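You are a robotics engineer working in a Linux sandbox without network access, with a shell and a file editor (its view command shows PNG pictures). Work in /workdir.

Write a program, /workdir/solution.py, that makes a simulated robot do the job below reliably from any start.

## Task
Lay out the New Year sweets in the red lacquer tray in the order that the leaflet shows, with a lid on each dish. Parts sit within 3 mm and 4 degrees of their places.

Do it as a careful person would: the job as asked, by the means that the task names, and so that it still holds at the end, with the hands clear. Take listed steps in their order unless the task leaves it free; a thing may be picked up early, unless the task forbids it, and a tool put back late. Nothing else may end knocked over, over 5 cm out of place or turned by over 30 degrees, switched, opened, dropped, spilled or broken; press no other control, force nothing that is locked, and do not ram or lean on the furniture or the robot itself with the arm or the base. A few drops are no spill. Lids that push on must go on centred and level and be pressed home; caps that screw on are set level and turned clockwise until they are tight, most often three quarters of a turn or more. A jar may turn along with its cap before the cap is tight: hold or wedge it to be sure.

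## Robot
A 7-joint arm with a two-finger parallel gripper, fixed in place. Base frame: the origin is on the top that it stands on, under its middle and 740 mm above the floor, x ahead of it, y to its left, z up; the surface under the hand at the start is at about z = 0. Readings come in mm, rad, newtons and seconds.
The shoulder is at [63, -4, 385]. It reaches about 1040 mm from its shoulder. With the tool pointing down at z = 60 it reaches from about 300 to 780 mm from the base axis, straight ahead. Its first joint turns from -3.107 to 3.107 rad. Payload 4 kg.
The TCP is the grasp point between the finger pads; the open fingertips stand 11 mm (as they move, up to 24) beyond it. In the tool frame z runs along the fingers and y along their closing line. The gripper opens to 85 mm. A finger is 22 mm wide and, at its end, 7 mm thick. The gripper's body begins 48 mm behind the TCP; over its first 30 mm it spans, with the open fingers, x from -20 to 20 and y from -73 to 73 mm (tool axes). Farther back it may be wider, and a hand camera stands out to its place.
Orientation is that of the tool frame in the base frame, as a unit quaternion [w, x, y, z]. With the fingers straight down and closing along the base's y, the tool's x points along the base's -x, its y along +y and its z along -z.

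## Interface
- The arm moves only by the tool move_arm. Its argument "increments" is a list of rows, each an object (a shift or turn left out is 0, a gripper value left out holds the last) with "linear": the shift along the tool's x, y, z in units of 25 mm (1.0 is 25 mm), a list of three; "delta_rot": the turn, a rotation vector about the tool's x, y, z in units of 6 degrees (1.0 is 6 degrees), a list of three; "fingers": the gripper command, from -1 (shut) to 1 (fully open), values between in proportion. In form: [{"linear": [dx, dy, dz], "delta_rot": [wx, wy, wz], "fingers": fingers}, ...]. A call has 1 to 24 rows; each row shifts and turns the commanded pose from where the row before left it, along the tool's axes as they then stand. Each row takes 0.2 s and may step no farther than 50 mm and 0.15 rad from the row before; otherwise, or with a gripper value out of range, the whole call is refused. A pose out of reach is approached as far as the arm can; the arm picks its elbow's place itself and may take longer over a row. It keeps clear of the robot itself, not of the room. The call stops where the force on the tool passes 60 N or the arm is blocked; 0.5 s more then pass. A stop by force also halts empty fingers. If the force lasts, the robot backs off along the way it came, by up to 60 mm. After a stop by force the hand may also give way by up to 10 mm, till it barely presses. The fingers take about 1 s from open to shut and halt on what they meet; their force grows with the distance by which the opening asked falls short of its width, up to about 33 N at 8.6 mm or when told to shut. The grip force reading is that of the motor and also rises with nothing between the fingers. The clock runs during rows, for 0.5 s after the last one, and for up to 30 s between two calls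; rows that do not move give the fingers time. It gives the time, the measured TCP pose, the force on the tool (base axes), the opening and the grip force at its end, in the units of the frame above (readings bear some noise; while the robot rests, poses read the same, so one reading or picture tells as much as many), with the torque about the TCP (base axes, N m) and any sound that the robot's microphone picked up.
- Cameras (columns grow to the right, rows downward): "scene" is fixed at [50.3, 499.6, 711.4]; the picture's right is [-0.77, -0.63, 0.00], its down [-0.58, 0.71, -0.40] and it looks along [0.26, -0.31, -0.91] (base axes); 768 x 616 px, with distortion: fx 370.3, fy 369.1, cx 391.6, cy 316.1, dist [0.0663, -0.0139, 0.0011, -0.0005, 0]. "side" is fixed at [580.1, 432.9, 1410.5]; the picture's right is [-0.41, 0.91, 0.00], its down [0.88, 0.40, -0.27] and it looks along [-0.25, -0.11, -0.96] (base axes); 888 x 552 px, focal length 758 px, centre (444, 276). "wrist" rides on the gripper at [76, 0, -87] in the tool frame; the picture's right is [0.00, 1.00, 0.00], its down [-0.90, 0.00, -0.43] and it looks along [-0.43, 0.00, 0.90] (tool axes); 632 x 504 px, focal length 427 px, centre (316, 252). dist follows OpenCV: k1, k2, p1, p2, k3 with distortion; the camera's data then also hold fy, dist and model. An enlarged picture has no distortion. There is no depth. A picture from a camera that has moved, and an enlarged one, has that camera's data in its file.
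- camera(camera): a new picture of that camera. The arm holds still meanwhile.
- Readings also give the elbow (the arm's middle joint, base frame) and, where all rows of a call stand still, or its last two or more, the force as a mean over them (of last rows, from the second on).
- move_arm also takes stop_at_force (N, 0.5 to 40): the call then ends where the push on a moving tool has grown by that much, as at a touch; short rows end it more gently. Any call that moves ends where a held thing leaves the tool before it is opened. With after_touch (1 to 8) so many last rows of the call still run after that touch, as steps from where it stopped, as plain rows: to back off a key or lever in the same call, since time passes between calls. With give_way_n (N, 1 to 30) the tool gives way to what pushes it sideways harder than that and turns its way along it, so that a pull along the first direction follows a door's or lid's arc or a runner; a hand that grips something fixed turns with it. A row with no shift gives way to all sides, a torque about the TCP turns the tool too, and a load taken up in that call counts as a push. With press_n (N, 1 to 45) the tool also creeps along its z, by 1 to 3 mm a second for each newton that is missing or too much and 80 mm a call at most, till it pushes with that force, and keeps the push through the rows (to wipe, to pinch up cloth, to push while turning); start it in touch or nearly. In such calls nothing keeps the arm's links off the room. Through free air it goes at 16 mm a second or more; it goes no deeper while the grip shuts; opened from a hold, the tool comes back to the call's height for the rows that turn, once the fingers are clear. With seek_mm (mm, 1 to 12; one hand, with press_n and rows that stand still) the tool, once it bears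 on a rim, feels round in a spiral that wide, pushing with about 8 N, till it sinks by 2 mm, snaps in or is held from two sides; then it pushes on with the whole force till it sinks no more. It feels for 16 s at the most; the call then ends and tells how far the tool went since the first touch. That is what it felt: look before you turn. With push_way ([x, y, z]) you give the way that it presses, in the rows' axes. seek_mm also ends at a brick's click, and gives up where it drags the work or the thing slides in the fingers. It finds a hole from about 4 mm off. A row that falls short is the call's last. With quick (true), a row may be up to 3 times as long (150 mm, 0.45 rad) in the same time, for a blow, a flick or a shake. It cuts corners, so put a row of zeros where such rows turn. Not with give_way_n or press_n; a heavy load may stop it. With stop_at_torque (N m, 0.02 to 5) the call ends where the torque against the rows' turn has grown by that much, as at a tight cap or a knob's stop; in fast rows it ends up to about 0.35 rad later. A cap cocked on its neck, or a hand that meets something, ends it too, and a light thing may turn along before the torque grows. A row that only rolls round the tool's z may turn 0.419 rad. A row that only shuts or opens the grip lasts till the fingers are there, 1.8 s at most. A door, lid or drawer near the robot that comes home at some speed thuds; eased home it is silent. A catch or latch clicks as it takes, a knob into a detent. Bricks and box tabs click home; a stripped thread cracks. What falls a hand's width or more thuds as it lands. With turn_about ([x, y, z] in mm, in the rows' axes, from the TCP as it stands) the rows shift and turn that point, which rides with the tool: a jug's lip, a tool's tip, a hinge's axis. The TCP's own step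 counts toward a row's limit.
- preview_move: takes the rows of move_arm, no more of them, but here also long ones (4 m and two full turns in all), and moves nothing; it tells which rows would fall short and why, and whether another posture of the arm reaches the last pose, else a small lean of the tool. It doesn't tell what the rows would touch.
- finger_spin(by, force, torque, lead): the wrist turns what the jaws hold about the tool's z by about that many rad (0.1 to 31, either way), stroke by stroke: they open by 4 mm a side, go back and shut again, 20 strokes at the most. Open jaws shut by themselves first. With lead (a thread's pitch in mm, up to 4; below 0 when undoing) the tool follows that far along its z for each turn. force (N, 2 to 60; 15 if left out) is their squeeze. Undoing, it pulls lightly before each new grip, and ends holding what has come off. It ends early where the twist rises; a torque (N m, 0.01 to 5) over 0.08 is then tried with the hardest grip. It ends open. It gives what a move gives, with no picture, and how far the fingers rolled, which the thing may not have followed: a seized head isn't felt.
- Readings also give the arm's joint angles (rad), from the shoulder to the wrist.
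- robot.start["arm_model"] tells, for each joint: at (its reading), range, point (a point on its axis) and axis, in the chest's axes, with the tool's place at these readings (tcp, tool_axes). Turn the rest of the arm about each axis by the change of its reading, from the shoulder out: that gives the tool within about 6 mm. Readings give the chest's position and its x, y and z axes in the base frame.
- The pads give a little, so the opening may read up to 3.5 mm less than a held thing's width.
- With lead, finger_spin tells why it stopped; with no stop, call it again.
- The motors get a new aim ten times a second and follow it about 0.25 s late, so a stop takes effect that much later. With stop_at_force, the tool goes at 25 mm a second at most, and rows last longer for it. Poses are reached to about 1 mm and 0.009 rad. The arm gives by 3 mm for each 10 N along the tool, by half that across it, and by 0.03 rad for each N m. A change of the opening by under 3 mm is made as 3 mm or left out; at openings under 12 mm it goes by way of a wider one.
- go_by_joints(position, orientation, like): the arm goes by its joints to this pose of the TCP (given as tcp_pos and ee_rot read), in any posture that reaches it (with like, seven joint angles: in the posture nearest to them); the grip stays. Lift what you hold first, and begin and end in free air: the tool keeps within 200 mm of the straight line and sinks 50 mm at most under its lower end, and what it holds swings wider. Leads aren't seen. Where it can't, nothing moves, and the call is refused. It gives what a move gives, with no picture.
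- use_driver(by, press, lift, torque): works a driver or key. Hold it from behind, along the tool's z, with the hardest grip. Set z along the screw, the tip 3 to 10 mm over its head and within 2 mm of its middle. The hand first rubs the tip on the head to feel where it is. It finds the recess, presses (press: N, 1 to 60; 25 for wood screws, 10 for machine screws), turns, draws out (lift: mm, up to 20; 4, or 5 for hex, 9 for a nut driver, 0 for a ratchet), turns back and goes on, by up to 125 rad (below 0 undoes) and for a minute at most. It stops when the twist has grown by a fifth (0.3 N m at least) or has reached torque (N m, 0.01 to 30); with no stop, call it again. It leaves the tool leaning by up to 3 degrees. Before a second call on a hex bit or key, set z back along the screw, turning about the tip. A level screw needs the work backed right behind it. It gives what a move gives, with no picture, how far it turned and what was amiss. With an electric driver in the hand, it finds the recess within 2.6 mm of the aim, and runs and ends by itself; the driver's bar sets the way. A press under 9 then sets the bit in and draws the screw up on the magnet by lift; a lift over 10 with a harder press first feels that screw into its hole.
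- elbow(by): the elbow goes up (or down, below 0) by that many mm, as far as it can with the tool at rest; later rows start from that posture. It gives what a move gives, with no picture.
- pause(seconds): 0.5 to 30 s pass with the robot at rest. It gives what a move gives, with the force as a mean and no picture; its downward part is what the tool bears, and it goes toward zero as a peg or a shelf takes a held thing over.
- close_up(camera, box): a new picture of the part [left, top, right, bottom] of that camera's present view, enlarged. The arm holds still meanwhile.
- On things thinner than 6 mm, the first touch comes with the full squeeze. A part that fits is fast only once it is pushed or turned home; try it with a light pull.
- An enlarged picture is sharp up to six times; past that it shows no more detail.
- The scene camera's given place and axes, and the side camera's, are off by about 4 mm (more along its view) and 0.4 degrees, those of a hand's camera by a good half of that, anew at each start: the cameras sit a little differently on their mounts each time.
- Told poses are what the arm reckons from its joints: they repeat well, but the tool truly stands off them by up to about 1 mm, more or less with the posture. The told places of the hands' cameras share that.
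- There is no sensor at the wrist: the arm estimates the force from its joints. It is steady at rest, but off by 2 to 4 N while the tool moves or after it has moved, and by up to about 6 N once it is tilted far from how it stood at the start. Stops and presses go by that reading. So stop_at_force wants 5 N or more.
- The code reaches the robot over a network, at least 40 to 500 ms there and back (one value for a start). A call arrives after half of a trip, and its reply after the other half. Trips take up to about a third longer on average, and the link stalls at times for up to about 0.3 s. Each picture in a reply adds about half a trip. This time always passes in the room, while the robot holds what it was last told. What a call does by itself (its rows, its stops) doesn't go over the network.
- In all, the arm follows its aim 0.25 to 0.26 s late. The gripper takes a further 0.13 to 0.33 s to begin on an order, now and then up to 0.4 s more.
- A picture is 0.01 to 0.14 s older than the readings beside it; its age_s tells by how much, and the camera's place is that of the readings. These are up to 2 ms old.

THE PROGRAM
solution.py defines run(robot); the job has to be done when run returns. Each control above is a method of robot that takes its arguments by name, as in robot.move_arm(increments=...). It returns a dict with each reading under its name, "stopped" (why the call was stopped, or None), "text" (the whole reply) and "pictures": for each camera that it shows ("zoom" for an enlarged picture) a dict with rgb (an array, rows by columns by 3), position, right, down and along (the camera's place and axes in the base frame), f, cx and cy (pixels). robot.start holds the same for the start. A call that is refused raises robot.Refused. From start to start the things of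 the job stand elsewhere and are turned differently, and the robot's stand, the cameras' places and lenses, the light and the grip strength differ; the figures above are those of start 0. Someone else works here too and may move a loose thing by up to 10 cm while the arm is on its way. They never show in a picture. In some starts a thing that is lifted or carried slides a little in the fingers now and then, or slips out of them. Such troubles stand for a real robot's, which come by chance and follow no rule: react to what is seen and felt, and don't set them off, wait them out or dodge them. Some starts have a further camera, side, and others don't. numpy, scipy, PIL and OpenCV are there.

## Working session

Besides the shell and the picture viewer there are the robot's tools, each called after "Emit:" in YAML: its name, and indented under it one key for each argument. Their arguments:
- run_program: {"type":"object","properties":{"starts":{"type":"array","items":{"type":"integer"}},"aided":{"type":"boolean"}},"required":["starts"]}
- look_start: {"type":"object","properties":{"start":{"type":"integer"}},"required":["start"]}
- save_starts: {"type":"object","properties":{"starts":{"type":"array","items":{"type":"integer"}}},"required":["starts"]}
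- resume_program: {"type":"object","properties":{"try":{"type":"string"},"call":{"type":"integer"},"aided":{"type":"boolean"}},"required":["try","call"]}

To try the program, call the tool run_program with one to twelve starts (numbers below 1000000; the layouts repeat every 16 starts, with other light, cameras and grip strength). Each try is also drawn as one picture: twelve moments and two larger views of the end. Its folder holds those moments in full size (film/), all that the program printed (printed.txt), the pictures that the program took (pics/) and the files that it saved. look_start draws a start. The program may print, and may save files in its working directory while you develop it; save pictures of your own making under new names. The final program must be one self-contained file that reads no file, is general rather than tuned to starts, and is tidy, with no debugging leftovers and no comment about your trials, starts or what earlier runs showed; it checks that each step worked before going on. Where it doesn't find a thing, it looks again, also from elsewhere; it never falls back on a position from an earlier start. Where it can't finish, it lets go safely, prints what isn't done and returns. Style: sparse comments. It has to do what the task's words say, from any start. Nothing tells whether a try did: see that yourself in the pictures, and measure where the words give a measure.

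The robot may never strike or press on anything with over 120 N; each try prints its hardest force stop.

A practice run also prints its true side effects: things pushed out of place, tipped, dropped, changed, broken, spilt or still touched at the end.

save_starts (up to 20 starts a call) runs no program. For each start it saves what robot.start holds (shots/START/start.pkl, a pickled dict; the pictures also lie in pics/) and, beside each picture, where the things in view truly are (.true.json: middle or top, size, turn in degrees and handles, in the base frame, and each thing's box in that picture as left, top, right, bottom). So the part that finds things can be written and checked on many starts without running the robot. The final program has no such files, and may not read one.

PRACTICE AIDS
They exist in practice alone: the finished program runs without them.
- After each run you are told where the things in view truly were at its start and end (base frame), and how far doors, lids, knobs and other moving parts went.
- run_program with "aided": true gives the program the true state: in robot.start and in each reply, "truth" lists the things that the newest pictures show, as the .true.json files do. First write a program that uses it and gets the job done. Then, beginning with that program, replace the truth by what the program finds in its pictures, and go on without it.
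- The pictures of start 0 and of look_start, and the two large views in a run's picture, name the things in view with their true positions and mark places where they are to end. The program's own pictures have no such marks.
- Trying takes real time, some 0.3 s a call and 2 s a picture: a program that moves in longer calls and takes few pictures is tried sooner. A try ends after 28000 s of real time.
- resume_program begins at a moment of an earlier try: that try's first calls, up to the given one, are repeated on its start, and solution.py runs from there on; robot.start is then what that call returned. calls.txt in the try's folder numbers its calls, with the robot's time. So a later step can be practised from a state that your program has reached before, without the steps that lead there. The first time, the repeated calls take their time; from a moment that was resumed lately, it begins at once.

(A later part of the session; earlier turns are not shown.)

```bash
cd /workdir && cat src/f_job.py
```

```text
# ---------------------------------------------------------------- the job

SEATS = ORDER + ("cup",) + tuple(f"lid on {name}" for name in ORDER)
# Least heights of the empty hand and of a carried part on the way.
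ROAM, CARRY = 90.0, 58.0
TOUCH = 7.0
DETOUR = 12.0
# How far something may be from where it is expected: in x, y, z and about them.
ROUGH, FINE = (2, 2, 1.0, 1e-4, 1e-4, 0.02), (0.4, 0.4, 0.3, 1e-4, 1e-4, 0.005)
UNMOVED = (0.3, 0.3, 0.3, 0.005, 0.005, 0.006)


class Slipped(Trouble):
    """A part left the fingers."""


class TrayMoved(Trouble):
    """The tray has to be found anew."""


def label(name):
    return f"{name} dish" if name.split()[-1] in ORDER else name


def kind(seat):
    return seat.split()[0]


def standing_off(T):
    """The tool drawn back from T to where the camera sees well what is between the fingers there."""
    return within_reach(T @ frame((-30, 0, -95)))


class Job:
    def __init__(self, robot):
        self.robot, self.arm = robot, Arm(robot)
        self.mount = np.eye(4)
        self.fixed = fixed_heights(None, np.zeros(GRID.shape[:2], bool))
        self.tray, self.tray_found, self.ground = None, False, 0
        self.loose, self.seated, self.last_seen, self.gone = [], {}, {}, Counter()
        self.target = self.held = self.grasp = self.in_hand = self.origin = None
        self.failures, self.failed_holds = Counter(), []

    # ---- looking and getting about

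    def look(self):
        return View(self.robot.camera(camera="wrist")["pictures"]["wrist"], self.arm.width, self.mount)

    @property
    def parts(self):
        return self.loose + list(self.seated.values())

    def relief(self, *without):
        heights = self.fixed
        things = [(TRAY, self.tray)] if self.tray is not None else []
        for shape, pose in things + [(p.shape, p.pose) for p in self.parts if p not in (*without, self.held)]:
            for points in [shape.body] + [circle(KNOB_RADIUS, LID_HEIGHT)[0]] * (shape is LID):
                heights = np.maximum(heights, cover(apply(pose, points), apply(pose, points)[:, 2].max()))
        return Relief(heights)

    def must(self, stopped):
        if self.held and self.arm.width < max(1.0, self.grasp.width - 6):
            raise Slipped(f"the {label(self.held.name)} slipped out of the fingers")
        if stopped:
            raise Trouble(stopped)

    def route(self, goal):
        """The clearest way to above the goal, and where it begins; what is held stays low and over bare ground."""
        arm, relief, points = self.arm, self.relief(), hand_points(self.arm.width)
        if self.held:
            load = apply(self.in_hand, self.held.shape.body)
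            points = np.r_[points, load]
        lowest = (CARRY if self.held else ROAM) - min((points @ T[2, :3]).min() for T in (arm.aim, goal))
        if gap(arm.aim, goal) < 70 and np.linalg.norm(offset(arm.aim, goal)[3:]) < 0.3:
            lowest = max(arm.aim[2, 3], goal[2, 3])
        ways = []
        for rise, bulge in product((0, 12, 28, 50, 90, 180), (0, 40, -40, 80, -80, 120, -120)):
            ends = [within_reach(raised(T, max(0, lowest + rise - T[2, 3]))) for T in (arm.aim, goal)]
            way = arm.path(*ends, bulge)
            crowding = relief.crowding(way, points)
            cost = (crowding + crowding ** 2 / 4).mean() + 0.003 * rise + 0.002 * abs(bulge)
            if self.held:
                cost += 0.012 * rise + 0.006 * relief.overflight(way, load, self.ground)
            ways.append((cost, ends[0], way))
        return min(ways, key=lambda w: w[0])[1:]

    def travel(self, goal):
        """Goes up, across and down to the goal."""
        arm = self.arm
        for _ in range(3):
            above, way = self.route(goal)
            if above[2, 3] > arm.aim[2, 3] + 2:
                self.must(arm.move(above, 20 if self.held else 40))
            stopped = arm.glide(way, 25 if self.held else 45)
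            arm.lift_elbow()
            if stopped != FELL_SHORT:
                break
        self.must(stopped)
        if way[-1][2, 3] > goal[2, 3] + 2:
            self.must(arm.move(goal, 12, stop_at_force=15))

    def look_at(self, spot, distance, psi, lean=0.0):
        """A picture of the spot, from higher up where the hand would come near something."""
        T = tool_pose((0, 0, 0), psi, lean)
        T = frame(spot - apply(T @ CAMERA, distance * UP)) @ T
        goals = [within_reach(raised(T, rise)) for rise in range(0, 241, 20)]
        self.travel(goals[np.argmin(self.relief().crowding(goals, hand_points(self.arm.width)))])
        return self.look()

    def look_from_all_sides(self, spot, distance):
        self.arm.untangle()
        self.arm.opening = 85.0
        turns = np.copysign(2.0, roll(self.arm.aim)) * np.array([1, 0, -1])
        return [self.look_at(spot, distance, bearing(SHOULDER - spot) + turn) for turn in turns]

    # ---- finding the tray and the parts

    def shift_tray(self, pose):
        for part in self.seated.values():
            part.pose = pose @ inv(self.tray) @ part.pose
        self.tray = pose

    def blockers(self, part):
        """The parts in the tray that may hide some of this one."""
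        return [(p.shape, p.pose) for p in self.seated.values()
                if p is not part and p.shape is not LID and not (part and part.shape is LID and p.shape is DISH)]

    def find_tray(self, views):
        """The tray's pose, with its slots numbered as before if it has been seen before."""
        hints = [f for v in views for f in search(v, TRAY, 0, v.focus, 0.7 * v.eye[2], 1, 3.0)]
        hint = best_of(hints)
        if hint.score < 0.36:
            return None
        near = showing(views, TRAY, hint.pose)
        pose = fit(TRAY, hint.pose, near, 4, (30, 30, 0.3, 1e-4, 1e-4, 0.5)).pose
        if self.tray is None:
            return pose

        def likeness(T):
            dishes = [p for p in self.seated.values() if p.shape is DISH]
            named = sum(identify(DISH, T @ inv(self.tray) @ p.pose, near) == p.name for p in dishes)
            return named - 0.2 * abs(wrap(yaw(T) - yaw(self.tray)))
        return max((pose @ spin(k * FIFTH) for k in range(5)), key=likeness)

    def calibrate(self):
        views, mount = self.look_from_all_sides(self.tray[:3, 3] + 35 * UP, 235), np.eye(4)
        for view in views:
            view.calibrate(mount)
        found = calibrate(self.tray, views, mount)
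        if found.score < 0.55:
            self.tray = None
            raise TrayMoved("the tray is not where it was seen")
        self.mount, self.tray = mount, levelled(found.pose)

    def wanted(self):
        return [kind(seat) for seat in SEATS if seat not in self.seated]

    def missing(self):
        return list(Counter(self.wanted()) - Counter(p.name for p in self.loose) - self.gone)

    def note_parts(self, views):
        """Takes over the parts that the views show; the others keep their last known places."""
        wanted = self.wanted()
        found = find_parts(views, wanted, self.seated.values())
        kept = [p for p in self.loose if not any(f.name == p.name and gap(f.pose, p.pose) < 30 for f in found)]
        self.loose = []
        for part in found + kept:
            if sum(p.name == part.name for p in self.loose) < wanted.count(part.name):
                self.loose.append(part)

    def survey(self):
        """Looks over the whole table, from further places as long as something is missing."""
        self.arm.grip(85)
        self.must(self.arm.move(within_reach(raised(self.arm.aim, max(0, 375 - self.arm.aim[2, 3])))))
        views, tray = [], None
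        for radius, height, count in ((450, 530, 13), (570, 420, 12), (380, 400, 10)):
            bearings = np.linspace(1.45, -1.55, count)[::1 if bearing(wrist(self.arm.aim)) > 0 else -1]
            views += [self.look_at(SHOULDER * (1, 1, 0) + radius * heading(b), height, b - np.pi / 2, LOOK_DOWN) for b in bearings]
            tray = self.find_tray(views)
            if tray is None:
                continue
            if self.tray is None:
                self.tray = tray
                self.calibrate()
                for view in views:
                    view.calibrate(self.mount)
                leaflet = find_leaflet(views)
                self.fixed = fixed_heights(leaflet, find_trug(views))
                front = yaw(leaflet[0]) + np.pi if leaflet else bearing(SHOULDER - self.tray[:3, 3])
                self.tray = self.tray @ spin(np.round(wrap(front - yaw(self.tray)) / FIFTH) * FIFTH)
            else:
                self.shift_tray(tray)
            self.note_parts(views)
            if not self.missing() or self.last_seen:
                break
        if tray is None:
            raise TrayMoved("the tray is not to be seen")
        self.ground = np.maximum(self.ground, cover(GRID[self.relief().heights > 0]))
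        self.tray_found = True

    def doubt(self, part):
        """Marks the part as one that has to be looked for."""
        self.loose = [p for p in self.loose if p is not part]
        self.last_seen[part.name] = part.pose

    def seek(self, name):
        """Looks for a part round its last place, then ever farther off. Gives it up if it is nowhere."""
        last = self.last_seen.get(name, self.tray)
        spots = GRID[ndimage.maximum_filter(self.ground, 61) * (self.fixed < 100) > 0]
        spots = spots[np.abs(np.linalg.norm(spots - SHOULDER * (1, 1, 0), axis=1) - 450) < 290]
        guesses = [last] + [self.place_of(s) for s in self.open_seats() if kind(s) == name]
        spot = last[:3, 3] * (1, 1, 0)
        while True:
            views = self.look_from_all_sides(spot + 30 * UP, 330)
            self.note_parts(views)
            if name not in self.missing():
                return
            part = find_fallen(views, name, spot, guesses, self.parts + [Part("tray", TRAY, self.tray)])
            if part:
                break
            spots = spots[np.abs(spots - spot).max(1) > 170]
            if not len(spots):
                self.gone[name] += 1
                return
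            spot = spots[np.linalg.norm(spots - last[:3, 3], axis=1).argmin()]
        self.loose.append(part)
        if part.shape is not LID:
            if abs(part.pose[2, 2]) < 0.7:
                middle, axis = (part.pose @ part.shape.middle)[:3, 3], bearing(part.pose[:3, 2])
                views += [self.look_at(middle, 280, axis + turn, -0.35) for turn in (0, np.pi)]
            part.pose = open_end_up(part.shape, part.pose, views)

    # ---- choosing what to take, and how

    def dish_under(self, seat):
        return self.seated[seat.split()[-1]] if kind(seat) == "lid" else None

    def place_of(self, seat):
        if seat in ORDER:
            return self.tray @ spin(ORDER.index(seat) * FIFTH) @ frame((SLOT_RADIUS, 0, TRAY_FLOOR))
        if seat == "cup":
            return self.tray @ frame(TRAY_FLOOR * UP)
        return raised(self.dish_under(seat).pose, DISH_HEIGHT - LID_LIP)

    def awkwardness(self, grasp, tools, *without):
        where, z = spread_out(tools, SIGHT)
        hidden = np.sqrt((z < self.fixed[where]).sum(1))
        return self.relief(*without).crowding(tools, hand_points(grasp.opening)) + hidden + [strain(T) for T in tools]

    def setting_costs(self, grasp, seat, parts):
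        if not grasp.final:
            return np.full(len(grasp.holds), np.inf)
        costs = self.awkwardness(grasp, self.place_of(seat) @ grasp.holds, self.dish_under(seat), *parts)
        if seat == "cup":
            costs = np.tile(costs.reshape(len(ROUND), -1).min(0), len(ROUND))
        return costs + grasp.costs

    def taking_costs(self, grasp, part):
        costs = self.awkwardness(grasp, part.pose @ grasp.holds, part)
        for where, hold in (failed[1:] for failed in self.failed_holds if failed[0] is grasp):
            if gap(part.pose, where) < 20:
                costs += [5 * (np.linalg.norm(offset(hold, T)[3:]) < 0.25) for T in grasp.holds]
        # A lid that lies on top of something goes first.
        return costs - (part.shape is LID) * 0.5 * max(0, part.pose[2, 3] - 12)

    def plan(self, parts, seats):
        """The next of these parts, such that the others can be done too: its seat, its grasp and its hold.

        Also tells whether the part has to be put by and taken anew, as no hold suits both ends of the way.
        """
        grasps = GRASPS[parts[0].shape.name]
        choices = [(grasp, hold) for grasp in grasps for hold in grasp.holds]
        taking = np.array([np.concatenate([self.taking_costs(g, part) for g in grasps]) for part in parts])
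        direct = np.array([np.concatenate([self.setting_costs(g, seat, parts) for g in grasps]) for seat in seats])
        detour = direct.min(1, keepdims=True) + DETOUR + np.concatenate([g.costs for g in grasps])
        costs = taking[:, None] + np.minimum(direct, detour)
        i, j = min(zip(*linear_sum_assignment(costs.min(2))), key=lambda pair: costs[pair].min())
        k = costs[i, j].argmin()
        return parts[i], seats[j], *choices[k], detour[j, k] < direct[j, k]

    # ---- taking a part

    def sight(self, part, view):
        """Finds the part again near its last place. Returns whether it lies much as it was thought to."""
        hints = search(view, part.shape, part.pose[2, 3], part.pose[:3, 3], 60, 2)
        found = settle(part.shape, [part.pose] + [f.pose for f in hints], [view], 3, self.blockers(part))
        seen = found.score > part.shape.good - 0.22 and found.share > 0.5
        other = any(same_spot(Part(part.name, part.shape, found.pose), p) for p in self.seated.values())
        if other or not seen or identify(part.shape, found.pose, [view]) != part.name:
            raise Trouble(f"the {label(part.name)} is not where it was")
        if part.shape is CUP:
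            found.pose = frame(found.pose[:3, 3] - part.pose[:3, 3]) @ stepped(part.pose, np.r_[0, 0, 0, rotvec(aiming(part.pose[:3, 2], found.pose[:3, 2]))])
        change, part.pose = offset(part.pose, found.pose), found.pose
        return np.linalg.norm(change[:3]) < 15 and np.linalg.norm(change[3:]) < 0.25

    def close_in(self, part, grasp, hold):
        """Brings the fingers to just above the part, measuring it on the way. Returns whether it lay as expected."""
        arm, shape, views = self.arm, part.shape, [self.look()]
        if not self.sight(part, views[0]):
            return False
        self.must(arm.move(part.pose @ grasp.drawn_back(hold, 14), 15, stop_at_force=10))
        views.append(self.look())
        found = settle(shape, [part.pose], views, 1.5, self.blockers(part))
        if gap(found.pose, part.pose) > 8 or fit(shape, found.pose, views[1:], 1, LOOSE).score < shape.good - 0.3:
            self.must(arm.move(standing_off(arm.aim)))
            return False
        part.pose = found.pose
        return True

    def take(self, part, grasp, hold):
        """Picks the part up. Returns False if it lies otherwise than planned for."""
        arm = self.arm
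        arm.untangle()
        arm.opening = grasp.opening
        self.travel(standing_off(part.pose @ hold))
        # Only a hand that comes from the part's top sees enough of it to measure it again.
        if hold[2, 2] < -0.5 and not self.close_in(part, grasp, hold):
            return False
        if reach_margin(part.pose @ hold) < -2:
            raise Trouble(f"the {label(part.name)} is out of reach with this hold")
        self.must(arm.move(part.pose @ grasp.drawn_back(hold, 8), 8, stop_at_force=TOUCH))
        arm.move(part.pose @ hold, 4, stop_at_force=TOUCH)
        if np.linalg.norm(offset(arm.pose, part.pose @ hold)[:3]) > 4.5:
            raise Trouble(f"the fingers did not get down round the {label(part.name)}")
        reached = arm.pose
        arm.grip(grasp.width - 12)
        if not grasp.filled(arm.width):
            raise Trouble(f"the fingers did not close on the {label(part.name)}")
        self.held, self.grasp = part, grasp
        self.in_hand = frame((inv(reached) @ part.pose @ hold)[:3, 3] * (1, 0, 1)) @ inv(hold)
        self.origin = part.pose
        self.must(arm.move(raised(arm.aim, 30), 10))
        if grasp.final:
            self.check_hold(self.look(), (2, 2, 2, 0.02, 0.02, 0.04))
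        return True

    def check_hold(self, view, sigmas):
        """Measures how the held part sits in the fingers."""
        part = self.held
        found = track(part.shape, view.tool @ self.in_hand, view, sigmas)
        if found.score < part.shape.good - 0.35:
            raise Trouble(f"the {label(part.name)} is not seen in the fingers")
        part.pose, self.in_hand = found.pose, inv(view.tool) @ found.pose

    # ---- setting it down

    def bare_spot(self):
        """A place on the table with room all round and in easy reach."""
        room = PITCH * ndimage.distance_transform_edt(self.ground * (self.relief().heights == 0))
        out, away = (np.linalg.norm((GRID - p)[..., :2], axis=2) for p in (SHOULDER, self.arm.pose[:3, 3]))
        merit = np.minimum(room, 110) - 0.4 * np.maximum(0, np.abs(out - 460) - 70) - 0.03 * away
        return GRID[np.unravel_index(merit.argmax(), merit.shape)]

    def put_by(self, seat):
        """Sets the held part on bare ground, as upright as the hold allows and turned to suit its seat."""
        arm, part, hold = self.arm, self.held, inv(self.in_hand)
        slant = frame(turn=unit(np.cross(UP, hold[:3, 2])) * max(0, tilt(hold @ DOWN) - STEEPEST))
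        body = apply(slant, part.shape.body)
        slant = frame(-body.mean(0) * (1, 1, 0) + (BOARD_TOP - body[:, 2].min()) * UP) @ slant
        grasp, spot = GRASPS[part.shape.name][0], self.bare_spot()
        places = np.array([frame(spot) @ spin(a) for a in ROUND[::2]])
        setting = self.setting_costs(grasp, seat, [])
        later = [(self.awkwardness(grasp, T @ grasp.holds) + setting).min() for T in places]
        goal = places[np.argmin(self.awkwardness(self.grasp, places @ slant @ hold) + later)] @ slant @ hold
        self.travel(raised(goal, 20))
        arm.move(raised(goal, -BOARD_TOP - 6), 3, stop_at_force=TOUCH)
        self.must(None)
        self.let_go()
        self.doubt(part)

    def check_place(self, view, sigmas, dish=None):
        """Measures where the tray stands, by the tray itself or by one of its dishes."""
        shape, pose = (DISH, dish.pose) if dish else (TRAY, self.tray)
        others = self.blockers(dish) + ([(self.held.shape, self.held.pose)] if self.held else [])
        found = track(shape, pose, view, sigmas, others, (10, 10, 1.0, 1e-4, 1e-4, 0.2))
        if found.score < shape.good - 0.35:
            raise TrayMoved("the tray is not where it was")
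        self.shift_tray(levelled(found.pose) @ inv(pose) @ self.tray)

    def set_down(self, seat):
        arm, part, dish = self.arm, self.held, self.dish_under(seat)
        entry = LID_LIP if dish else TRAY_HEIGHT - TRAY_FLOOR
        turn = np.eye(4)
        if part.shape is CUP:
            tools = [self.place_of(seat) @ spin(a) @ inv(self.in_hand) for a in ROUND]
            turning = np.abs([wrap(roll(T) - roll(arm.aim)) for T in tools])
            turn = spin(ROUND[np.argmin(self.awkwardness(self.grasp, tools) + 0.1 * turning)])

        def over(height, aside=(0, 0)):
            return self.place_of(seat) @ frame((*aside, height)) @ turn @ inv(self.in_hand)

        for aside in ((0, 0), (0, 0), (1, 0), (-1, 0), (0, 1), (0, -1)):
            behind = over(0) @ frame((-38, 0, -50))
            self.travel(within_reach(raised(behind, max(0, over(52)[2, 3] - behind[2, 3]))))
            for sigmas, heights in ((ROUGH, (52, entry + 20)), (FINE, (entry + 8, entry + 4.5, entry + 1.5))):
                view = self.look()
                self.check_hold(view, UNMOVED)
                self.check_place(view, sigmas, dish)
                if reach_margin(over(0)) < -1:
                    raise Trouble(f"the place of the {label(seat)} is out of reach with this hold")
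                for height in heights:
                    self.must(arm.move(over(height, aside), 3 + height / 4, stop_at_force=10))
            arm.move(over(-5, aside), 2, stop_at_force=TOUCH)
            self.must(None)
            if offset(over(0), arm.pose)[2] < 0.5 * entry:
                break
            self.must(arm.move(raised(arm.aim, 25), 8))
        else:
            raise Trouble(f"the {label(seat)} does not go into its place")
        self.let_go()
        self.loose.remove(part)
        self.seated[seat], part.pose = part, self.place_of(seat)
        self.must(arm.move(standing_off(raised(arm.aim, -30))))
        if self.sitting(seat, self.look()) <= 0:
            self.inspect([seat])

    def let_go(self):
        arm, grasp = self.arm, self.grasp
        self.held.pose, self.held = arm.pose @ self.in_hand, None
        arm.grip(grasp.width + 10)
        self.must(arm.move(within_reach(grasp.drawn_back(arm.aim, 17 if grasp.final else 50)), 8))

    def sitting(self, seat, view):
        """How strongly the view speaks for (above 0) or against the part being well in this seat."""
        part = self.seated[seat]
        if part.shape is not LID:
            self.check_place(view, ROUGH)
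        place = self.place_of(seat)
        found = track(part.shape, place, view, (1.5, 1.5, 0.7, 0.003, 0.003, 0.03), self.blockers(part))
        miss, weight = offset(place, found.pose), max(0, found.score - part.shape.good + 0.32)
        # The part cannot lie below its seat: that much of the miss is an error in depth.
        ray = view.eye - place[:3, 3]
        miss[:3] -= min(0, miss[2]) * ray / ray[2]
        turned = abs(miss[5]) > 0.06 and part.shape is not CUP
        if np.hypot(*miss[:2]) > 2.6 or miss[2] > 2.2 or tilt(found.pose) > 0.045 or turned:
            return -weight
        if weight:
            part.pose = stepped(place, miss * (1, 1, 0, 0, 0, 1))
        return weight

    def inspect(self, seats):
        """Checks these seats from all sides. What does not sit right has to be found and set again."""
        votes = Counter()
        for view in self.look_from_all_sides(self.tray[:3, 3] + 40 * UP, 235):
            self.check_place(view, ROUGH)
            votes.update({seat: self.sitting(seat, view) for seat in seats})
        wrong = [seat for seat in seats if votes[seat] <= 0]
        for seat in wrong:
            self.doubt(self.seated.pop(seat))
        if wrong:
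            raise Trouble(f"the {label(wrong[0])} does not sit right")

    # ---- the whole

    def recover(self):
        """Sets down what is held where it came from and draws the open hand up."""
        arm, part = self.arm, self.held
        arm.grip(arm.opening)
        if part:
            try:
                self.must(None)
                self.travel(within_reach(raised(self.origin, 25) @ inv(self.in_hand)))
            except Trouble:
                pass
            for _ in range(4):
                if arm.width < max(1.0, self.grasp.width - 6) or arm.move(raised(arm.aim, -40), 5, stop_at_force=TOUCH):
                    break
            part.pose = arm.pose @ self.in_hand
        if self.target in self.loose:
            self.doubt(self.target)
        self.held = self.target = None
        arm.grip(arm.width + 10)
        arm.move(within_reach(arm.aim @ frame(-20 * UP)), 10, stop_at_force=20)
        arm.move(within_reach(raised(arm.aim, 40)), 10, stop_at_force=20)
        arm.untangle()

    def open_seats(self):
        """The seats still to fill, in order, but for those given up and the lids of missing dishes."""
        return [s for s in SEATS if s not in self.seated and self.failures[kind(s)] < (16 if kind(s) == "lid" else 8)
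                and (kind(s) != "lid" or s.split()[-1] in self.seated)]

    def fill(self, seats):
        """Brings one part to one of these seats, or a step nearer to it."""
        name = kind(seats[0])
        for _ in range(4):
            self.target, seat, grasp, hold, detour = self.plan([p for p in self.loose if p.name == name], seats)
            self.failed_holds.append((grasp, self.target.pose, hold))
            try:
                if self.take(self.target, grasp, hold):
                    self.failures[name] += int(detour)
                    self.put_by(seat) if detour else self.set_down(seat)
                    self.failed_holds, self.target = [], None
                    return
            except (Slipped, TrayMoved):
                self.failed_holds.pop()
                raise
        raise Trouble(f"the {label(name)} cannot be made out clearly")

    def run(self):
        while sum(self.failures.values()) < 40 and self.failures["looking"] < 6:
            step = "looking"
            try:
                if not self.tray_found:
                    self.survey()
                while self.missing():
                    self.seek(self.missing()[0])
                seats = [s for s in self.open_seats() if any(p.name == kind(s) for p in self.loose)]
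                if not seats:
                    # The lids bear witness for their dishes.
                    self.inspect([s for s in self.seated if f"lid on {s}" not in self.seated])
                    break
                step = kind(seats[0])
                self.fill([s for s in seats if kind(s) == step])
            except (Trouble, self.robot.Refused) as trouble:
                print(f"Trying again: {trouble}")
                self.failures[step] += 1
                self.tray_found &= not isinstance(trouble, TrayMoved)
                self.recover()
        self.arm.move(within_reach(raised(self.arm.aim, max(0, 250 - self.arm.aim[2, 3]))), stop_at_force=20)
        undone = [label(seat) for seat in SEATS if seat not in self.seated]
        print("Not done: " + ", ".join(undone) if undone else "All is in place.")


def run(robot):
    Job(robot).run()
```

```bash
cd /workdir && cat src/a_geom.py src/b_shapes.py src/d_arm.py src/e_plan.py
```

```text
"""Lays out the New Year sweets in the lacquer tray as the leaflet shows and puts a lid on each dish.

Lengths are in mm and angles in rad. Poses are 4x4 matrices, in the base frame unless named otherwise.
A part's origin is the middle of its underside; a petal's x axis points at its curved side.
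"""
from collections import Counter
from dataclasses import dataclass
from itertools import product

import cv2
import numpy as np
from scipy import fft, ndimage
from scipy.optimize import linear_sum_assignment
from scipy.spatial.transform import Rotation

# The leaflet's steps: white at the front, the others anticlockwise from it; then the cup, then the lids.
ORDER = ("white", "orange", "green", "yellow", "blue")

FIFTH = 2 * np.pi / 5
UP = np.array([0.0, 0.0, 1.0])
DOWN = np.diag([-1.0, 1.0, -1.0, 1.0])


class Trouble(Exception):
    """A step went wrong and may be tried again."""


# ---------------------------------------------------------------- geometry

def frame(pos=(0, 0, 0), turn=(0, 0, 0)):
    T = np.eye(4)
    T[:3, :3] = cv2.Rodrigues(np.array(turn, float))[0]
    T[:3, 3] = pos
    return T


def spin(angle):
    return frame(turn=(0, 0, angle))


def inv(T):
    return np.linalg.inv(T)


def apply(T, points):
    return np.asarray(points, float) @ T[:3, :3].T + T[:3, 3]


def rotvec(T):
    return Rotation.from_matrix(T[:3, :3]).as_rotvec()


def unit(v):
    return v / (np.linalg.norm(v, axis=-1, keepdims=True) + 1e-12)


def wrap(angle, period=2 * np.pi):
    return (angle + period / 2) % period - period / 2


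def bearing(v):
    return np.arctan2(v[1], v[0])


def heading(angle):
    return np.array([np.cos(angle), np.sin(angle), 0.0])


def aiming(a, b):
    """The least turn that takes the direction a to the direction b."""
    axis = np.cross(unit(a), unit(b))
    return frame(turn=unit(axis) * np.arctan2(np.linalg.norm(axis), unit(a) @ unit(b)))


def yaw(T):
    return np.arctan2(T[1, 0] - T[0, 1], T[0, 0] + T[1, 1])


def tilt(T):
    return np.arccos(np.clip(T[2, 2], -1, 1))


def gap(A, B):
    """Horizontal distance between two poses."""
    return np.linalg.norm(A[:2, 3] - B[:2, 3])


def raised(T, dz):
    return frame((0, 0, dz)) @ T


def stepped(T, step):
    """T shifted by step[:3] and turned about its origin by step[3:], in base axes."""
    out = frame(turn=step[3:]) @ T
    out[:3, 3] = T[:3, 3] + step[:3]
    return out


def offset(A, B):
    """The step that takes pose A to pose B."""
    return np.r_[B[:3, 3] - A[:3, 3], rotvec(B @ inv(A))]


# ---------------------------------------------------------------- shapes of the parts

TRAY_HEIGHT, TRAY_FLOOR, SLOT_RADIUS = 20.0, 10.0, 63.0
DISH_HEIGHT, DISH_WIDTH = 34.0, 57.0
CUP_HEIGHT, CUP_RADIUS = 62.0, 27.9
LID_HEIGHT, LID_LIP, LID_PLATE, KNOB_RADIUS = 23.0, 5.0, 7.2, 7.0
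BOARD_TOP = 8.0
CREASE, RIM, GOLD, PALE = range(4)


def normals(corners):
    """The outward direction of each side of an anticlockwise polygon."""
    return unit(np.roll(corners, -1, 0) - corners)[:, ::-1] * (1, -1)


def petal(inset=0.0):
    """Corners of a dish or lid, anticlockwise: six chords of the outer arc, then the inner flat."""
    a = np.linspace(-0.598, 0.598, 7)
    corners = np.r_[np.c_[91.8 * np.cos(a) - 63.25, 91.8 * np.sin(a)], [[-28.55, 21.65], [-28.55, -21.65]]]
    out = normals(corners)
    before = np.roll(out, 1, 0)
    return corners - inset * (out + before) / (1 + (out * before).sum(1))[:, None]


def line(a, b, spacing=3.0):
    """Points along an edge, and its direction at each."""
    a, b = np.array(a, float), np.array(b, float)
    n = max(2, int(np.linalg.norm(b - a) / spacing))
    return a + (b - a) * ((np.arange(n) + 0.7) / (n + 0.4))[:, None], np.tile(unit(b - a), (n, 1))


def polygon(corners, z, spacing=3.0):
    sides = [line((*a, z), (*b, z), spacing) for a, b in zip(corners, np.roll(corners, -1, 0))]
    return tuple(np.concatenate(x) for x in zip(*sides))


def circle(radius, z, spacing=3.0):
    a = np.linspace(0, 2 * np.pi, int(2 * np.pi * radius / spacing), endpoint=False)
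    return np.c_[radius * np.cos(a), radius * np.sin(a), np.full(len(a), z)], np.c_[-np.sin(a), np.cos(a), 0 * a]


def edge(curve, kind=CREASE, half=0.0, side=0):
    """Rows of point, direction, kind, half width and side (1: seen from outside only, -1: from inside only)."""
    return np.c_[curve[0], curve[1], np.tile([kind, half, side], (len(curve[0]), 1))]


@dataclass
class Shape:
    name: str
    rows: np.ndarray
    outline: tuple
    height: float
    good: float
    period: float = 2 * np.pi
    barrel: tuple = None
    walls: np.ndarray = None
    flank: np.ndarray = None

    def __post_init__(self):
        self.rim = frame(UP * self.outline[0][:, 2].mean())
        self.middle = frame(UP * self.height / 2)
        self.flip = frame(UP * self.height, (np.pi, 0, 0))
        self.body = np.concatenate([self.outline[0][::3] * (1, 1, 0) + z * UP for z in (0, self.rim[2, 3] + 1)])

    def steepness(self, eye):
        """The sine of the angle from which an eye point, in the part's frame, looks down on its top."""
        return unit(eye - self.rim[:3, 3])[2]

    def hides(self, points, eye):
        """Which points lie behind this part's body, or behind a lid's frame; all are given in the part's frame."""
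        out = normals(self.walls)
        if self.name == "lid":
            through = points + (eye - points) * (LID_PLATE - points[:, 2:]) / (eye[2] - points[:, 2:])
            inset = ((out * self.walls).sum(1) - through[:, :2] @ out.T).min(1)
            return (inset > -2.5) & (inset < 8) & (points[:, 2] < LID_LIP + 1)
        faces = np.r_[np.c_[out, 0 * out[:, 0]], [UP, -UP]]
        room = np.r_[(out * self.walls).sum(1) + 1, self.height + 1, 0] - points @ faces.T
        rate = (eye - points) @ faces.T + 1e-9
        enter = np.where(rate < 0, room / rate, 0).max(1)
        leave = np.where(rate > 0, room / rate, 1).min(1)
        return np.maximum(enter, 0) < leave

    def edges(self, eye):
        """The edges that show from this eye point, given in the part's frame."""
        def facing(rows):
            return (np.cross(rows[:, 3:6], UP) * unit(eye - rows[:, :3])).sum(1)

        steep, shown = self.steepness(eye), []
        if steep > 0.3 or self.flank is None:
            shown.append(self.rows[(self.rows[:, 8] == 0) | (facing(self.rows) * self.rows[:, 8] > 0.12)])
        else:
            shown.append(self.flank[(facing(self.flank) > 0.05) | ((eye[2] - self.flank[:, 2]) * (self.flank[:, 2] - 1) > 0)])
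        if self.barrel and np.hypot(*eye[:2]) > self.barrel[0] + 35:
            radius, low, high = self.barrel
            for sign in (-1, 1):
                foot = radius * heading(bearing(eye) + sign * np.arccos(radius / np.hypot(*eye[:2])))
                shown.append(edge(line(foot + low * UP, foot + high * UP)))
        elif not self.barrel and self.walls is not None and abs(steep) < 0.55:
            front = ((eye[:2] - self.walls) * normals(self.walls)).sum(1) > 0
            shown += [edge(line((*c, 0), (*c, self.height))) for c in self.walls[front != np.roll(front, 1)]]
        return np.concatenate(shown)


def make_tray():
    rows = [edge(circle(96.8, 19.8, 5), GOLD, 1.7), edge(circle(30.9, 16.7), GOLD, 1.75)]
    for k in range(5):
        d = heading((k + 0.5) * FIFTH)
        rows.append(edge(line(35 * d + 16.0 * UP, 89 * d + 16.0 * UP), GOLD, 1.45))
    rows = np.concatenate(rows)
    return Shape("tray", rows, (rows[:, :3], rows[:, 3:6]), TRAY_HEIGHT, 0.75, FIFTH)


def make_dish():
    rim = polygon(petal(1.6), DISH_HEIGHT - 0.9)
    rows = [edge(rim, RIM, 1.3), edge(polygon(petal(0.15), 0, 4), side=1)]
    flank = np.concatenate([edge(polygon(petal(0.15), z, 4)) for z in (0, DISH_HEIGHT)])
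    return Shape("dish", np.concatenate(rows), rim, DISH_HEIGHT, 0.9, walls=petal(), flank=flank)


def make_cup():
    rim = circle(26.4, CUP_HEIGHT - 2)
    rows = [edge(rim, GOLD, 1.6), edge(circle(CUP_RADIUS, 0.3), side=1)]
    walls = circle(CUP_RADIUS, 0, 11)[0][:, :2]
    flank = np.concatenate([edge(circle(CUP_RADIUS, z)) for z in (0.3, CUP_HEIGHT - 0.3)])
    return Shape("cup", np.concatenate(rows), rim, CUP_HEIGHT, 0.78, 0.0, (CUP_RADIUS, 6, CUP_HEIGHT - 8), walls, flank)


def make_lid():
    rim = polygon(petal(1.05), LID_PLATE)
    rows = [edge(rim, GOLD, 1.0), edge(polygon(petal(5.0), LID_LIP, 4), PALE, 0.8),
            edge(circle(KNOB_RADIUS - 0.5, LID_HEIGHT - 2.2, 2), side=-1)]
    return Shape("lid", np.concatenate(rows), rim, LID_HEIGHT, 0.88, barrel=(KNOB_RADIUS, 9, 19), walls=petal())


TRAY, DISH, CUP, LID = make_tray(), make_dish(), make_cup(), make_lid()

SHAPES = {**dict.fromkeys(ORDER, DISH), "cup": CUP, "lid": LID}


# ---------------------------------------------------------------- the arm

SHOULDER = np.array([60.0, 0.0, 385.0])
UPPER_ARM, FOREARM, WRIST_BACK = 420.0, 314.0, 309.5
NEAREST, FARTHEST = 251.0, 729.0
LOOK_DOWN = 0.445
FELL_SHORT = "the arm fell short"


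def tool_pose(pos, psi, lean=0.0):
    """Fingers down with the camera's side towards psi + pi; a positive lean lifts the camera's side."""
    return frame(pos) @ spin(psi) @ frame(turn=(0, lean, 0)) @ DOWN


def wrist(T):
    return T[:3, 3] - WRIST_BACK * T[:3, 2] - SHOULDER


def split(T):
    """A tool pose's turn about the vertical, and its lean after that turn as a rotation vector."""
    upright = T @ DOWN
    psi = yaw(upright)
    return psi, rotvec(spin(-psi) @ upright)


def roll(T):
    """Roughly the last joint's angle at this pose."""
    return wrap(yaw(T @ DOWN) - bearing(wrist(T)) + np.pi)


def reach_limits(height):
    """Least and greatest level distance of the wrist from the shoulder; the upper arm always leans forward."""
    def across(radius, dz):
        return np.sqrt(max(radius ** 2 - dz ** 2, 0))
    return max(across(NEAREST, height), 95 + across(FOREARM, 408 - height)), across(FARTHEST, height)


def reach_margin(T):
    w = wrist(T)
    least, most = reach_limits(w[2])
    return min(np.hypot(*w[:2]) - least, most - np.hypot(*w[:2]))


def wrist_bend(T):
    """The angle between the tool and the forearm; where it vanishes, the wrist's joints drift."""
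    w = wrist(T)
    span = np.linalg.norm(w)
    slope = np.arcsin(w[2] / span) - np.arccos(np.clip((FOREARM ** 2 + span ** 2 - UPPER_ARM ** 2) / (2 * FOREARM * span), -1, 1))
    return np.arccos(np.clip((np.cos(slope) * heading(bearing(w)) + np.sin(slope) * UP) @ T[:3, 2], -1, 1))


def within_reach(T):
    """T, shifted level as far as the arm's range needs."""
    w = wrist(T)
    level = np.hypot(*w[:2])
    return frame(heading(bearing(w)) * (np.clip(level, *reach_limits(w[2])) - level)) @ T


class Arm:
    def __init__(self, robot):
        self.robot = robot
        self.reply = robot.start
        self.aim = self.pose
        self.opening = 85.0

    @property
    def pose(self):
        w, x, y, z = self.reply["ee_rot"]
        return frame(self.reply["tcp_pos"], Rotation.from_quat([x, y, z, w]).as_rotvec())

    @property
    def width(self):
        return self.reply["width"]

    def follow(self, poses, **options):
        """Runs through the poses, one a row. Returns why it stopped early, or None."""
        for first in range(0, len(poses), 24):
            rows, at = [], self.aim
            for T in poses[first:first + 24]:
                step = inv(at) @ T
                rows.append({"linear": (step[:3, 3] / 25).tolist(),
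                             "delta_rot": (rotvec(step) / np.radians(6)).tolist(),
                             "fingers": self.opening / 42.5 - 1})
                at = T
            self.reply = self.robot.move_arm(increments=rows, **options)
            # The joints stop a little off their aim; the next move makes up for most of that.
            miss = offset(at, self.pose)
            self.aim = stepped(at, miss * [0.8, 0.8, 0.8, 0.4, 0.4, 0.4])
            short = np.linalg.norm(miss[:3]) > 8 or np.linalg.norm(miss[3:]) > 0.06
            if self.reply["stopped"] or short:
                self.aim = self.pose
                return self.reply["stopped"] or FELL_SHORT
        return None

    def path(self, start, goal, bulge=None):
        """Poses on a straight way, or on an arc round the shoulder that swerves by bulge and suits the last joint."""
        (psi0, lean0), (psi1, lean1) = split(start), split(goal)
        joint = self.reply["joint angles"][6]
        now = joint + wrap(roll(start) - joint)
        swing = bearing(wrist(goal)) - bearing(wrist(start))
        turn = wrap(psi1 - psi0)
        if bulge is not None and abs(now + turn - swing) > np.pi + 0.15:
            turn -= 2 * np.pi * np.sign(now + turn - swing)

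        def at(s):
            pos = start[:3, 3] + s * (goal[:3, 3] - start[:3, 3])
            if bulge is not None:
                a, b = start[:3, 3] - SHOULDER, goal[:3, 3] - SHOULDER
                radius = (1 - s) * np.hypot(*a[:2]) + s * np.hypot(*b[:2])
                aside = bulge * np.sqrt(4 * s * (1 - s)) * heading(bearing(b - a) + np.pi / 2)
                pos[:2] = (SHOULDER + radius * heading((1 - s) * bearing(a) + s * bearing(b)) + aside)[:2]
            return frame(pos) @ spin(psi0 + s * turn) @ frame(turn=lean0 + s * (lean1 - lean0)) @ DOWN
        return [within_reach(at(s)) for s in np.linspace(0, 1, 41)[1:]]

    def glide(self, poses, speed, **options):
        """Runs along a dense chain of poses at up to speed mm a row, starting and ending gently."""
        poses = [self.aim] + list(poses)
        steps = np.array([offset(a, b) for a, b in zip(poses, poses[1:])])
        cost = np.maximum(np.linalg.norm(steps[:, :3], axis=1) / speed, np.linalg.norm(steps[:, 3:], axis=1) / 0.14)
        total = np.r_[0, np.cumsum(cost + 1e-9)]
        pace = np.ones(int(total[-1]) + 2)
        pace[[0, -1]] = 0.5
        rows = []
        for s in np.cumsum(pace) / pace.sum() * total[-1]:
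            k = min(np.searchsorted(total, s) - 1, len(steps) - 1)
            rows.append(stepped(poses[k], steps[k] * (s - total[k]) / (total[k + 1] - total[k])))
        return self.follow(rows, **options)

    def move(self, goal, speed=40.0, **options):
        return self.glide(self.path(self.aim, goal), speed, **options)

    @property
    def twist(self):
        """How far the arm's joints are turned out of its upright plane."""
        return max(abs(self.reply["joint angles"][k]) for k in (2, 4))

    def lift_elbow(self):
        if self.twist > (0.4 if abs(self.reply["joint angles"][6]) < 2.5 else 1.3):
            self.reply = self.robot.elbow(by=300)

    def untangle(self):
        """Brings a twisted arm back to its usual posture, high up and well away from the robot."""
        self.lift_elbow()
        if self.twist > 1.3:
            self.move(within_reach(raised(self.aim, max(0, 380 - self.aim[2, 3]))))
            way = np.clip(bearing(self.pose[:3, 3] - SHOULDER), -1.2, 0.8)
            T = tool_pose(SHOULDER + 430 * heading(way), way + np.pi)
            x, y, z, w = Rotation.from_matrix(T[:3, :3]).as_quat()
            self.reply = self.robot.go_by_joints(position=T[:3, 3].tolist(), orientation=[w, x, y, z],
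                                                 like=[way, 0.3, 0, 1.6, 0, 1.2, 0])
            self.aim = self.pose

    def grip(self, opening):
        self.opening = float(np.clip(opening, 0, 85))
        self.follow([self.aim])


# ---------------------------------------------------------------- choosing grasps and ways

class Grasp:
    """A way to take a part: the width between the pads, the play on each side and the holds that go with it.

    A hold is a tool pose in the part's frame. Unless the grasp is final, it only serves to put the part by.
    """

    def __init__(self, width, play, depth, cost, tips, final=True):
        """tips are tool poses at the fingertips, which go this deep along the part."""
        self.width, self.opening, self.depth, self.final = width, width + 2 * play, depth, final
        self.holds = np.array(tips) @ frame(-fingertip(width) * UP)
        self.costs = cost + final * 6 * np.arccos(np.minimum(1, -self.holds[:, 2, 2]))

    def filled(self, width):
        """Whether the fingers hold the part when they stand this far apart."""
        return abs(width + 0.5 - self.width) < min(3.5, 0.55 * self.width)

    def drawn_back(self, hold, clearance):
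        """The hold drawn back till the fingertips are this far clear of the part."""
        back = frame((self.depth + clearance) * UP)
        return back @ hold if self.final else hold @ inv(back)


ROUND, ACROSS = tuple(np.arange(24) * np.pi / 12), (-np.pi / 2, np.pi / 2)
LEANS = np.linspace(-0.5, 0.5, 21)


def from_above(tips, turns, rise=4.0, skews=(0.0,)):
    return [tool_pose(tips + rise * abs(np.sin(lean)) * UP, psi, lean) @ frame(turn=(skew, 0, 0))
            for psi, lean, skew in product(turns, LEANS, skews)]


def clamp(shape, thickness):
    """The grasp across top and underside, from the edge."""
    tips, out = [], normals(shape.walls)
    for a, side in product(ROUND, (-1, 1)):
        reach = ((out * shape.walls).sum(1) / np.maximum(out @ heading(a)[:2], 1e-6)).min()
        tips.append(frame((reach - 16) * heading(a) + thickness / 2 * UP) @ spin(a + side * np.pi / 2)
                    @ frame(turn=(side * np.pi / 2, 0, 0)) @ DOWN)
    return Grasp(thickness, 7.0, 16, [0.05 * np.hypot(*T[:2, 3]) for T in tips], tips, False)


# A dish with no room round it is taken by one wall, above its sweets; one that leans away may be taken askew.
GRASPS = {"dish": [Grasp(DISH_WIDTH, 5.5, 13, 0, from_above((0, 0, 21), ACROSS)),
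                   Grasp(3.4, 6.0, 7.5, 7, from_above((-27.0, 0, 26.5), ACROSS)),
                   Grasp(4.2, 6.0, 7.5, 8, from_above((26.8, 0, 26.5), ACROSS)),
                   Grasp(DISH_WIDTH + 2.5, 6.0, 24, 8, from_above((0, 0, 17), ACROSS, skews=(-0.25, 0.25)), False),
                   Grasp(DISH_WIDTH, 5.5, 20, 8, DISH.flip @ from_above((0, 0, 19), ACROSS), False),
                   clamp(DISH, DISH_HEIGHT)],
          "cup": [Grasp(2 * CUP_RADIUS, 7.0, 20, 0, from_above((0, 0, 42), ROUND)),
                  Grasp(2 * CUP_RADIUS, 6.0, 11, 5, from_above((0, 0, 51), ROUND)),
                  Grasp(2 * CUP_RADIUS, 7.0, 32, 8, CUP.flip @ from_above((0, 0, 34), ROUND), False),
                  clamp(CUP, CUP_HEIGHT)],
          "lid": [Grasp(2 * KNOB_RADIUS, 8.0, 12.3, 0, from_above((0, 0, LID_PLATE + 3.5), ROUND, 9.0)),
                  clamp(LID, LID_PLATE)]}
# The most that the tool leans to put a part down; a part that is still tilted then drops onto its underside.
STEEPEST = 0.95
# Points on the camera's lines of sight to a held part, in the tool frame.
SIGHT = np.array([CAMERA[:3, 3] * (1 - s) + np.multiply((x, y, 20), s)
                  for x, y, s in product((0, 25, 50), (-40, 0, 40), (0.2, 0.35, 0.5, 0.65))])


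def hand_points(width):
    """Points on the fingers, the gripper, its camera and the wrist, in the tool frame."""
    body = list(product((-22, 22), (-45, 45), (-48, -80)))
    camera = list(product((55, 104), (-24, 24), (-74, -122)))
    blocks = finger_blocks(width) + [np.array(body), np.array(camera)]
    points = [np.unique((b[:, None] + b).reshape(-1, 3) / 2, axis=0) for b in blocks]
    return np.concatenate(points + [circle(r, z, 20)[0] for r, z in ((45, -85), (48, -135), (80, -190), (55, -250), (55, -310))])


def cover(points, value=1.0):
    """The grid with this value all over the outline of the points."""
    blank = np.zeros(GRID.shape[:2], np.float32)
    return cv2.fillConvexPoly(blank, cv2.convexHull(cells(points)[:, ::-1].copy()), float(value))


def spread_out(poses, points):
    """The grid cells and heights of these tool points, for each of the tool poses."""
    poses = np.array(poses)
    world = points @ poses[:, :3, :3].transpose(0, 2, 1) + poses[:, None, :3, 3]
    return tuple(cells(world).transpose(2, 0, 1)), world[..., 2]


class Relief:
    """A height map, widened by several margins."""

    def __init__(self, heights):
        self.heights, self.levels = heights, []
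        for margin, weight in ((0, 12.0), (6, 2.0), (12, 0.6), (21, 0.2)):
            size = 2 * int(margin / PITCH) + 1
            wide = cv2.dilate(heights, cv2.getStructuringElement(cv2.MORPH_ELLIPSE, (size, size)))
            self.levels.append((np.where(wide > 0, wide + margin, BOARD_TOP - 2 - margin), weight))

    def crowding(self, poses, points):
        """How badly these tool points come near things, for each of the tool poses."""
        where, z = spread_out(poses, points)
        return sum(weight * np.sqrt((z < level[where]).sum(1)) for level, weight in self.levels)

    def overflight(self, poses, points, ground):
        """Over how long a stretch of the way these tool points are above things, or beyond the known ground."""
        where, _ = spread_out(poses, points)
        risk = np.minimum(1, 5 * (self.heights[where] > 0).mean(1)) + 4 * (1 - ground[where]).mean(1)
        return sum(r * gap(a, b) for r, a, b in zip(risk, poses, poses[1:]))


def strain(T):
    """How near the arm comes to the end of its reach or of its wrist's joints at this pose."""
    margin, lean = min(reach_margin(T), reach_margin(raised(T, 40))), tilt(T @ DOWN)
    cost = 0.12 * max(0, 20 - margin) + 4 * max(0, -margin) + 3 * max(0, abs(roll(T)) - 2.5)
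    if lean > 0.6:
        outward = T[:3, 2] @ heading(bearing(wrist(T)))
        cost += 25 * (lean - 0.6) + 20 * max(0, abs(wrist_bend(T) - 1.2) - 0.6) + 10 * max(0, outward - 0.3) + 2 * abs(roll(T))
    return cost
```

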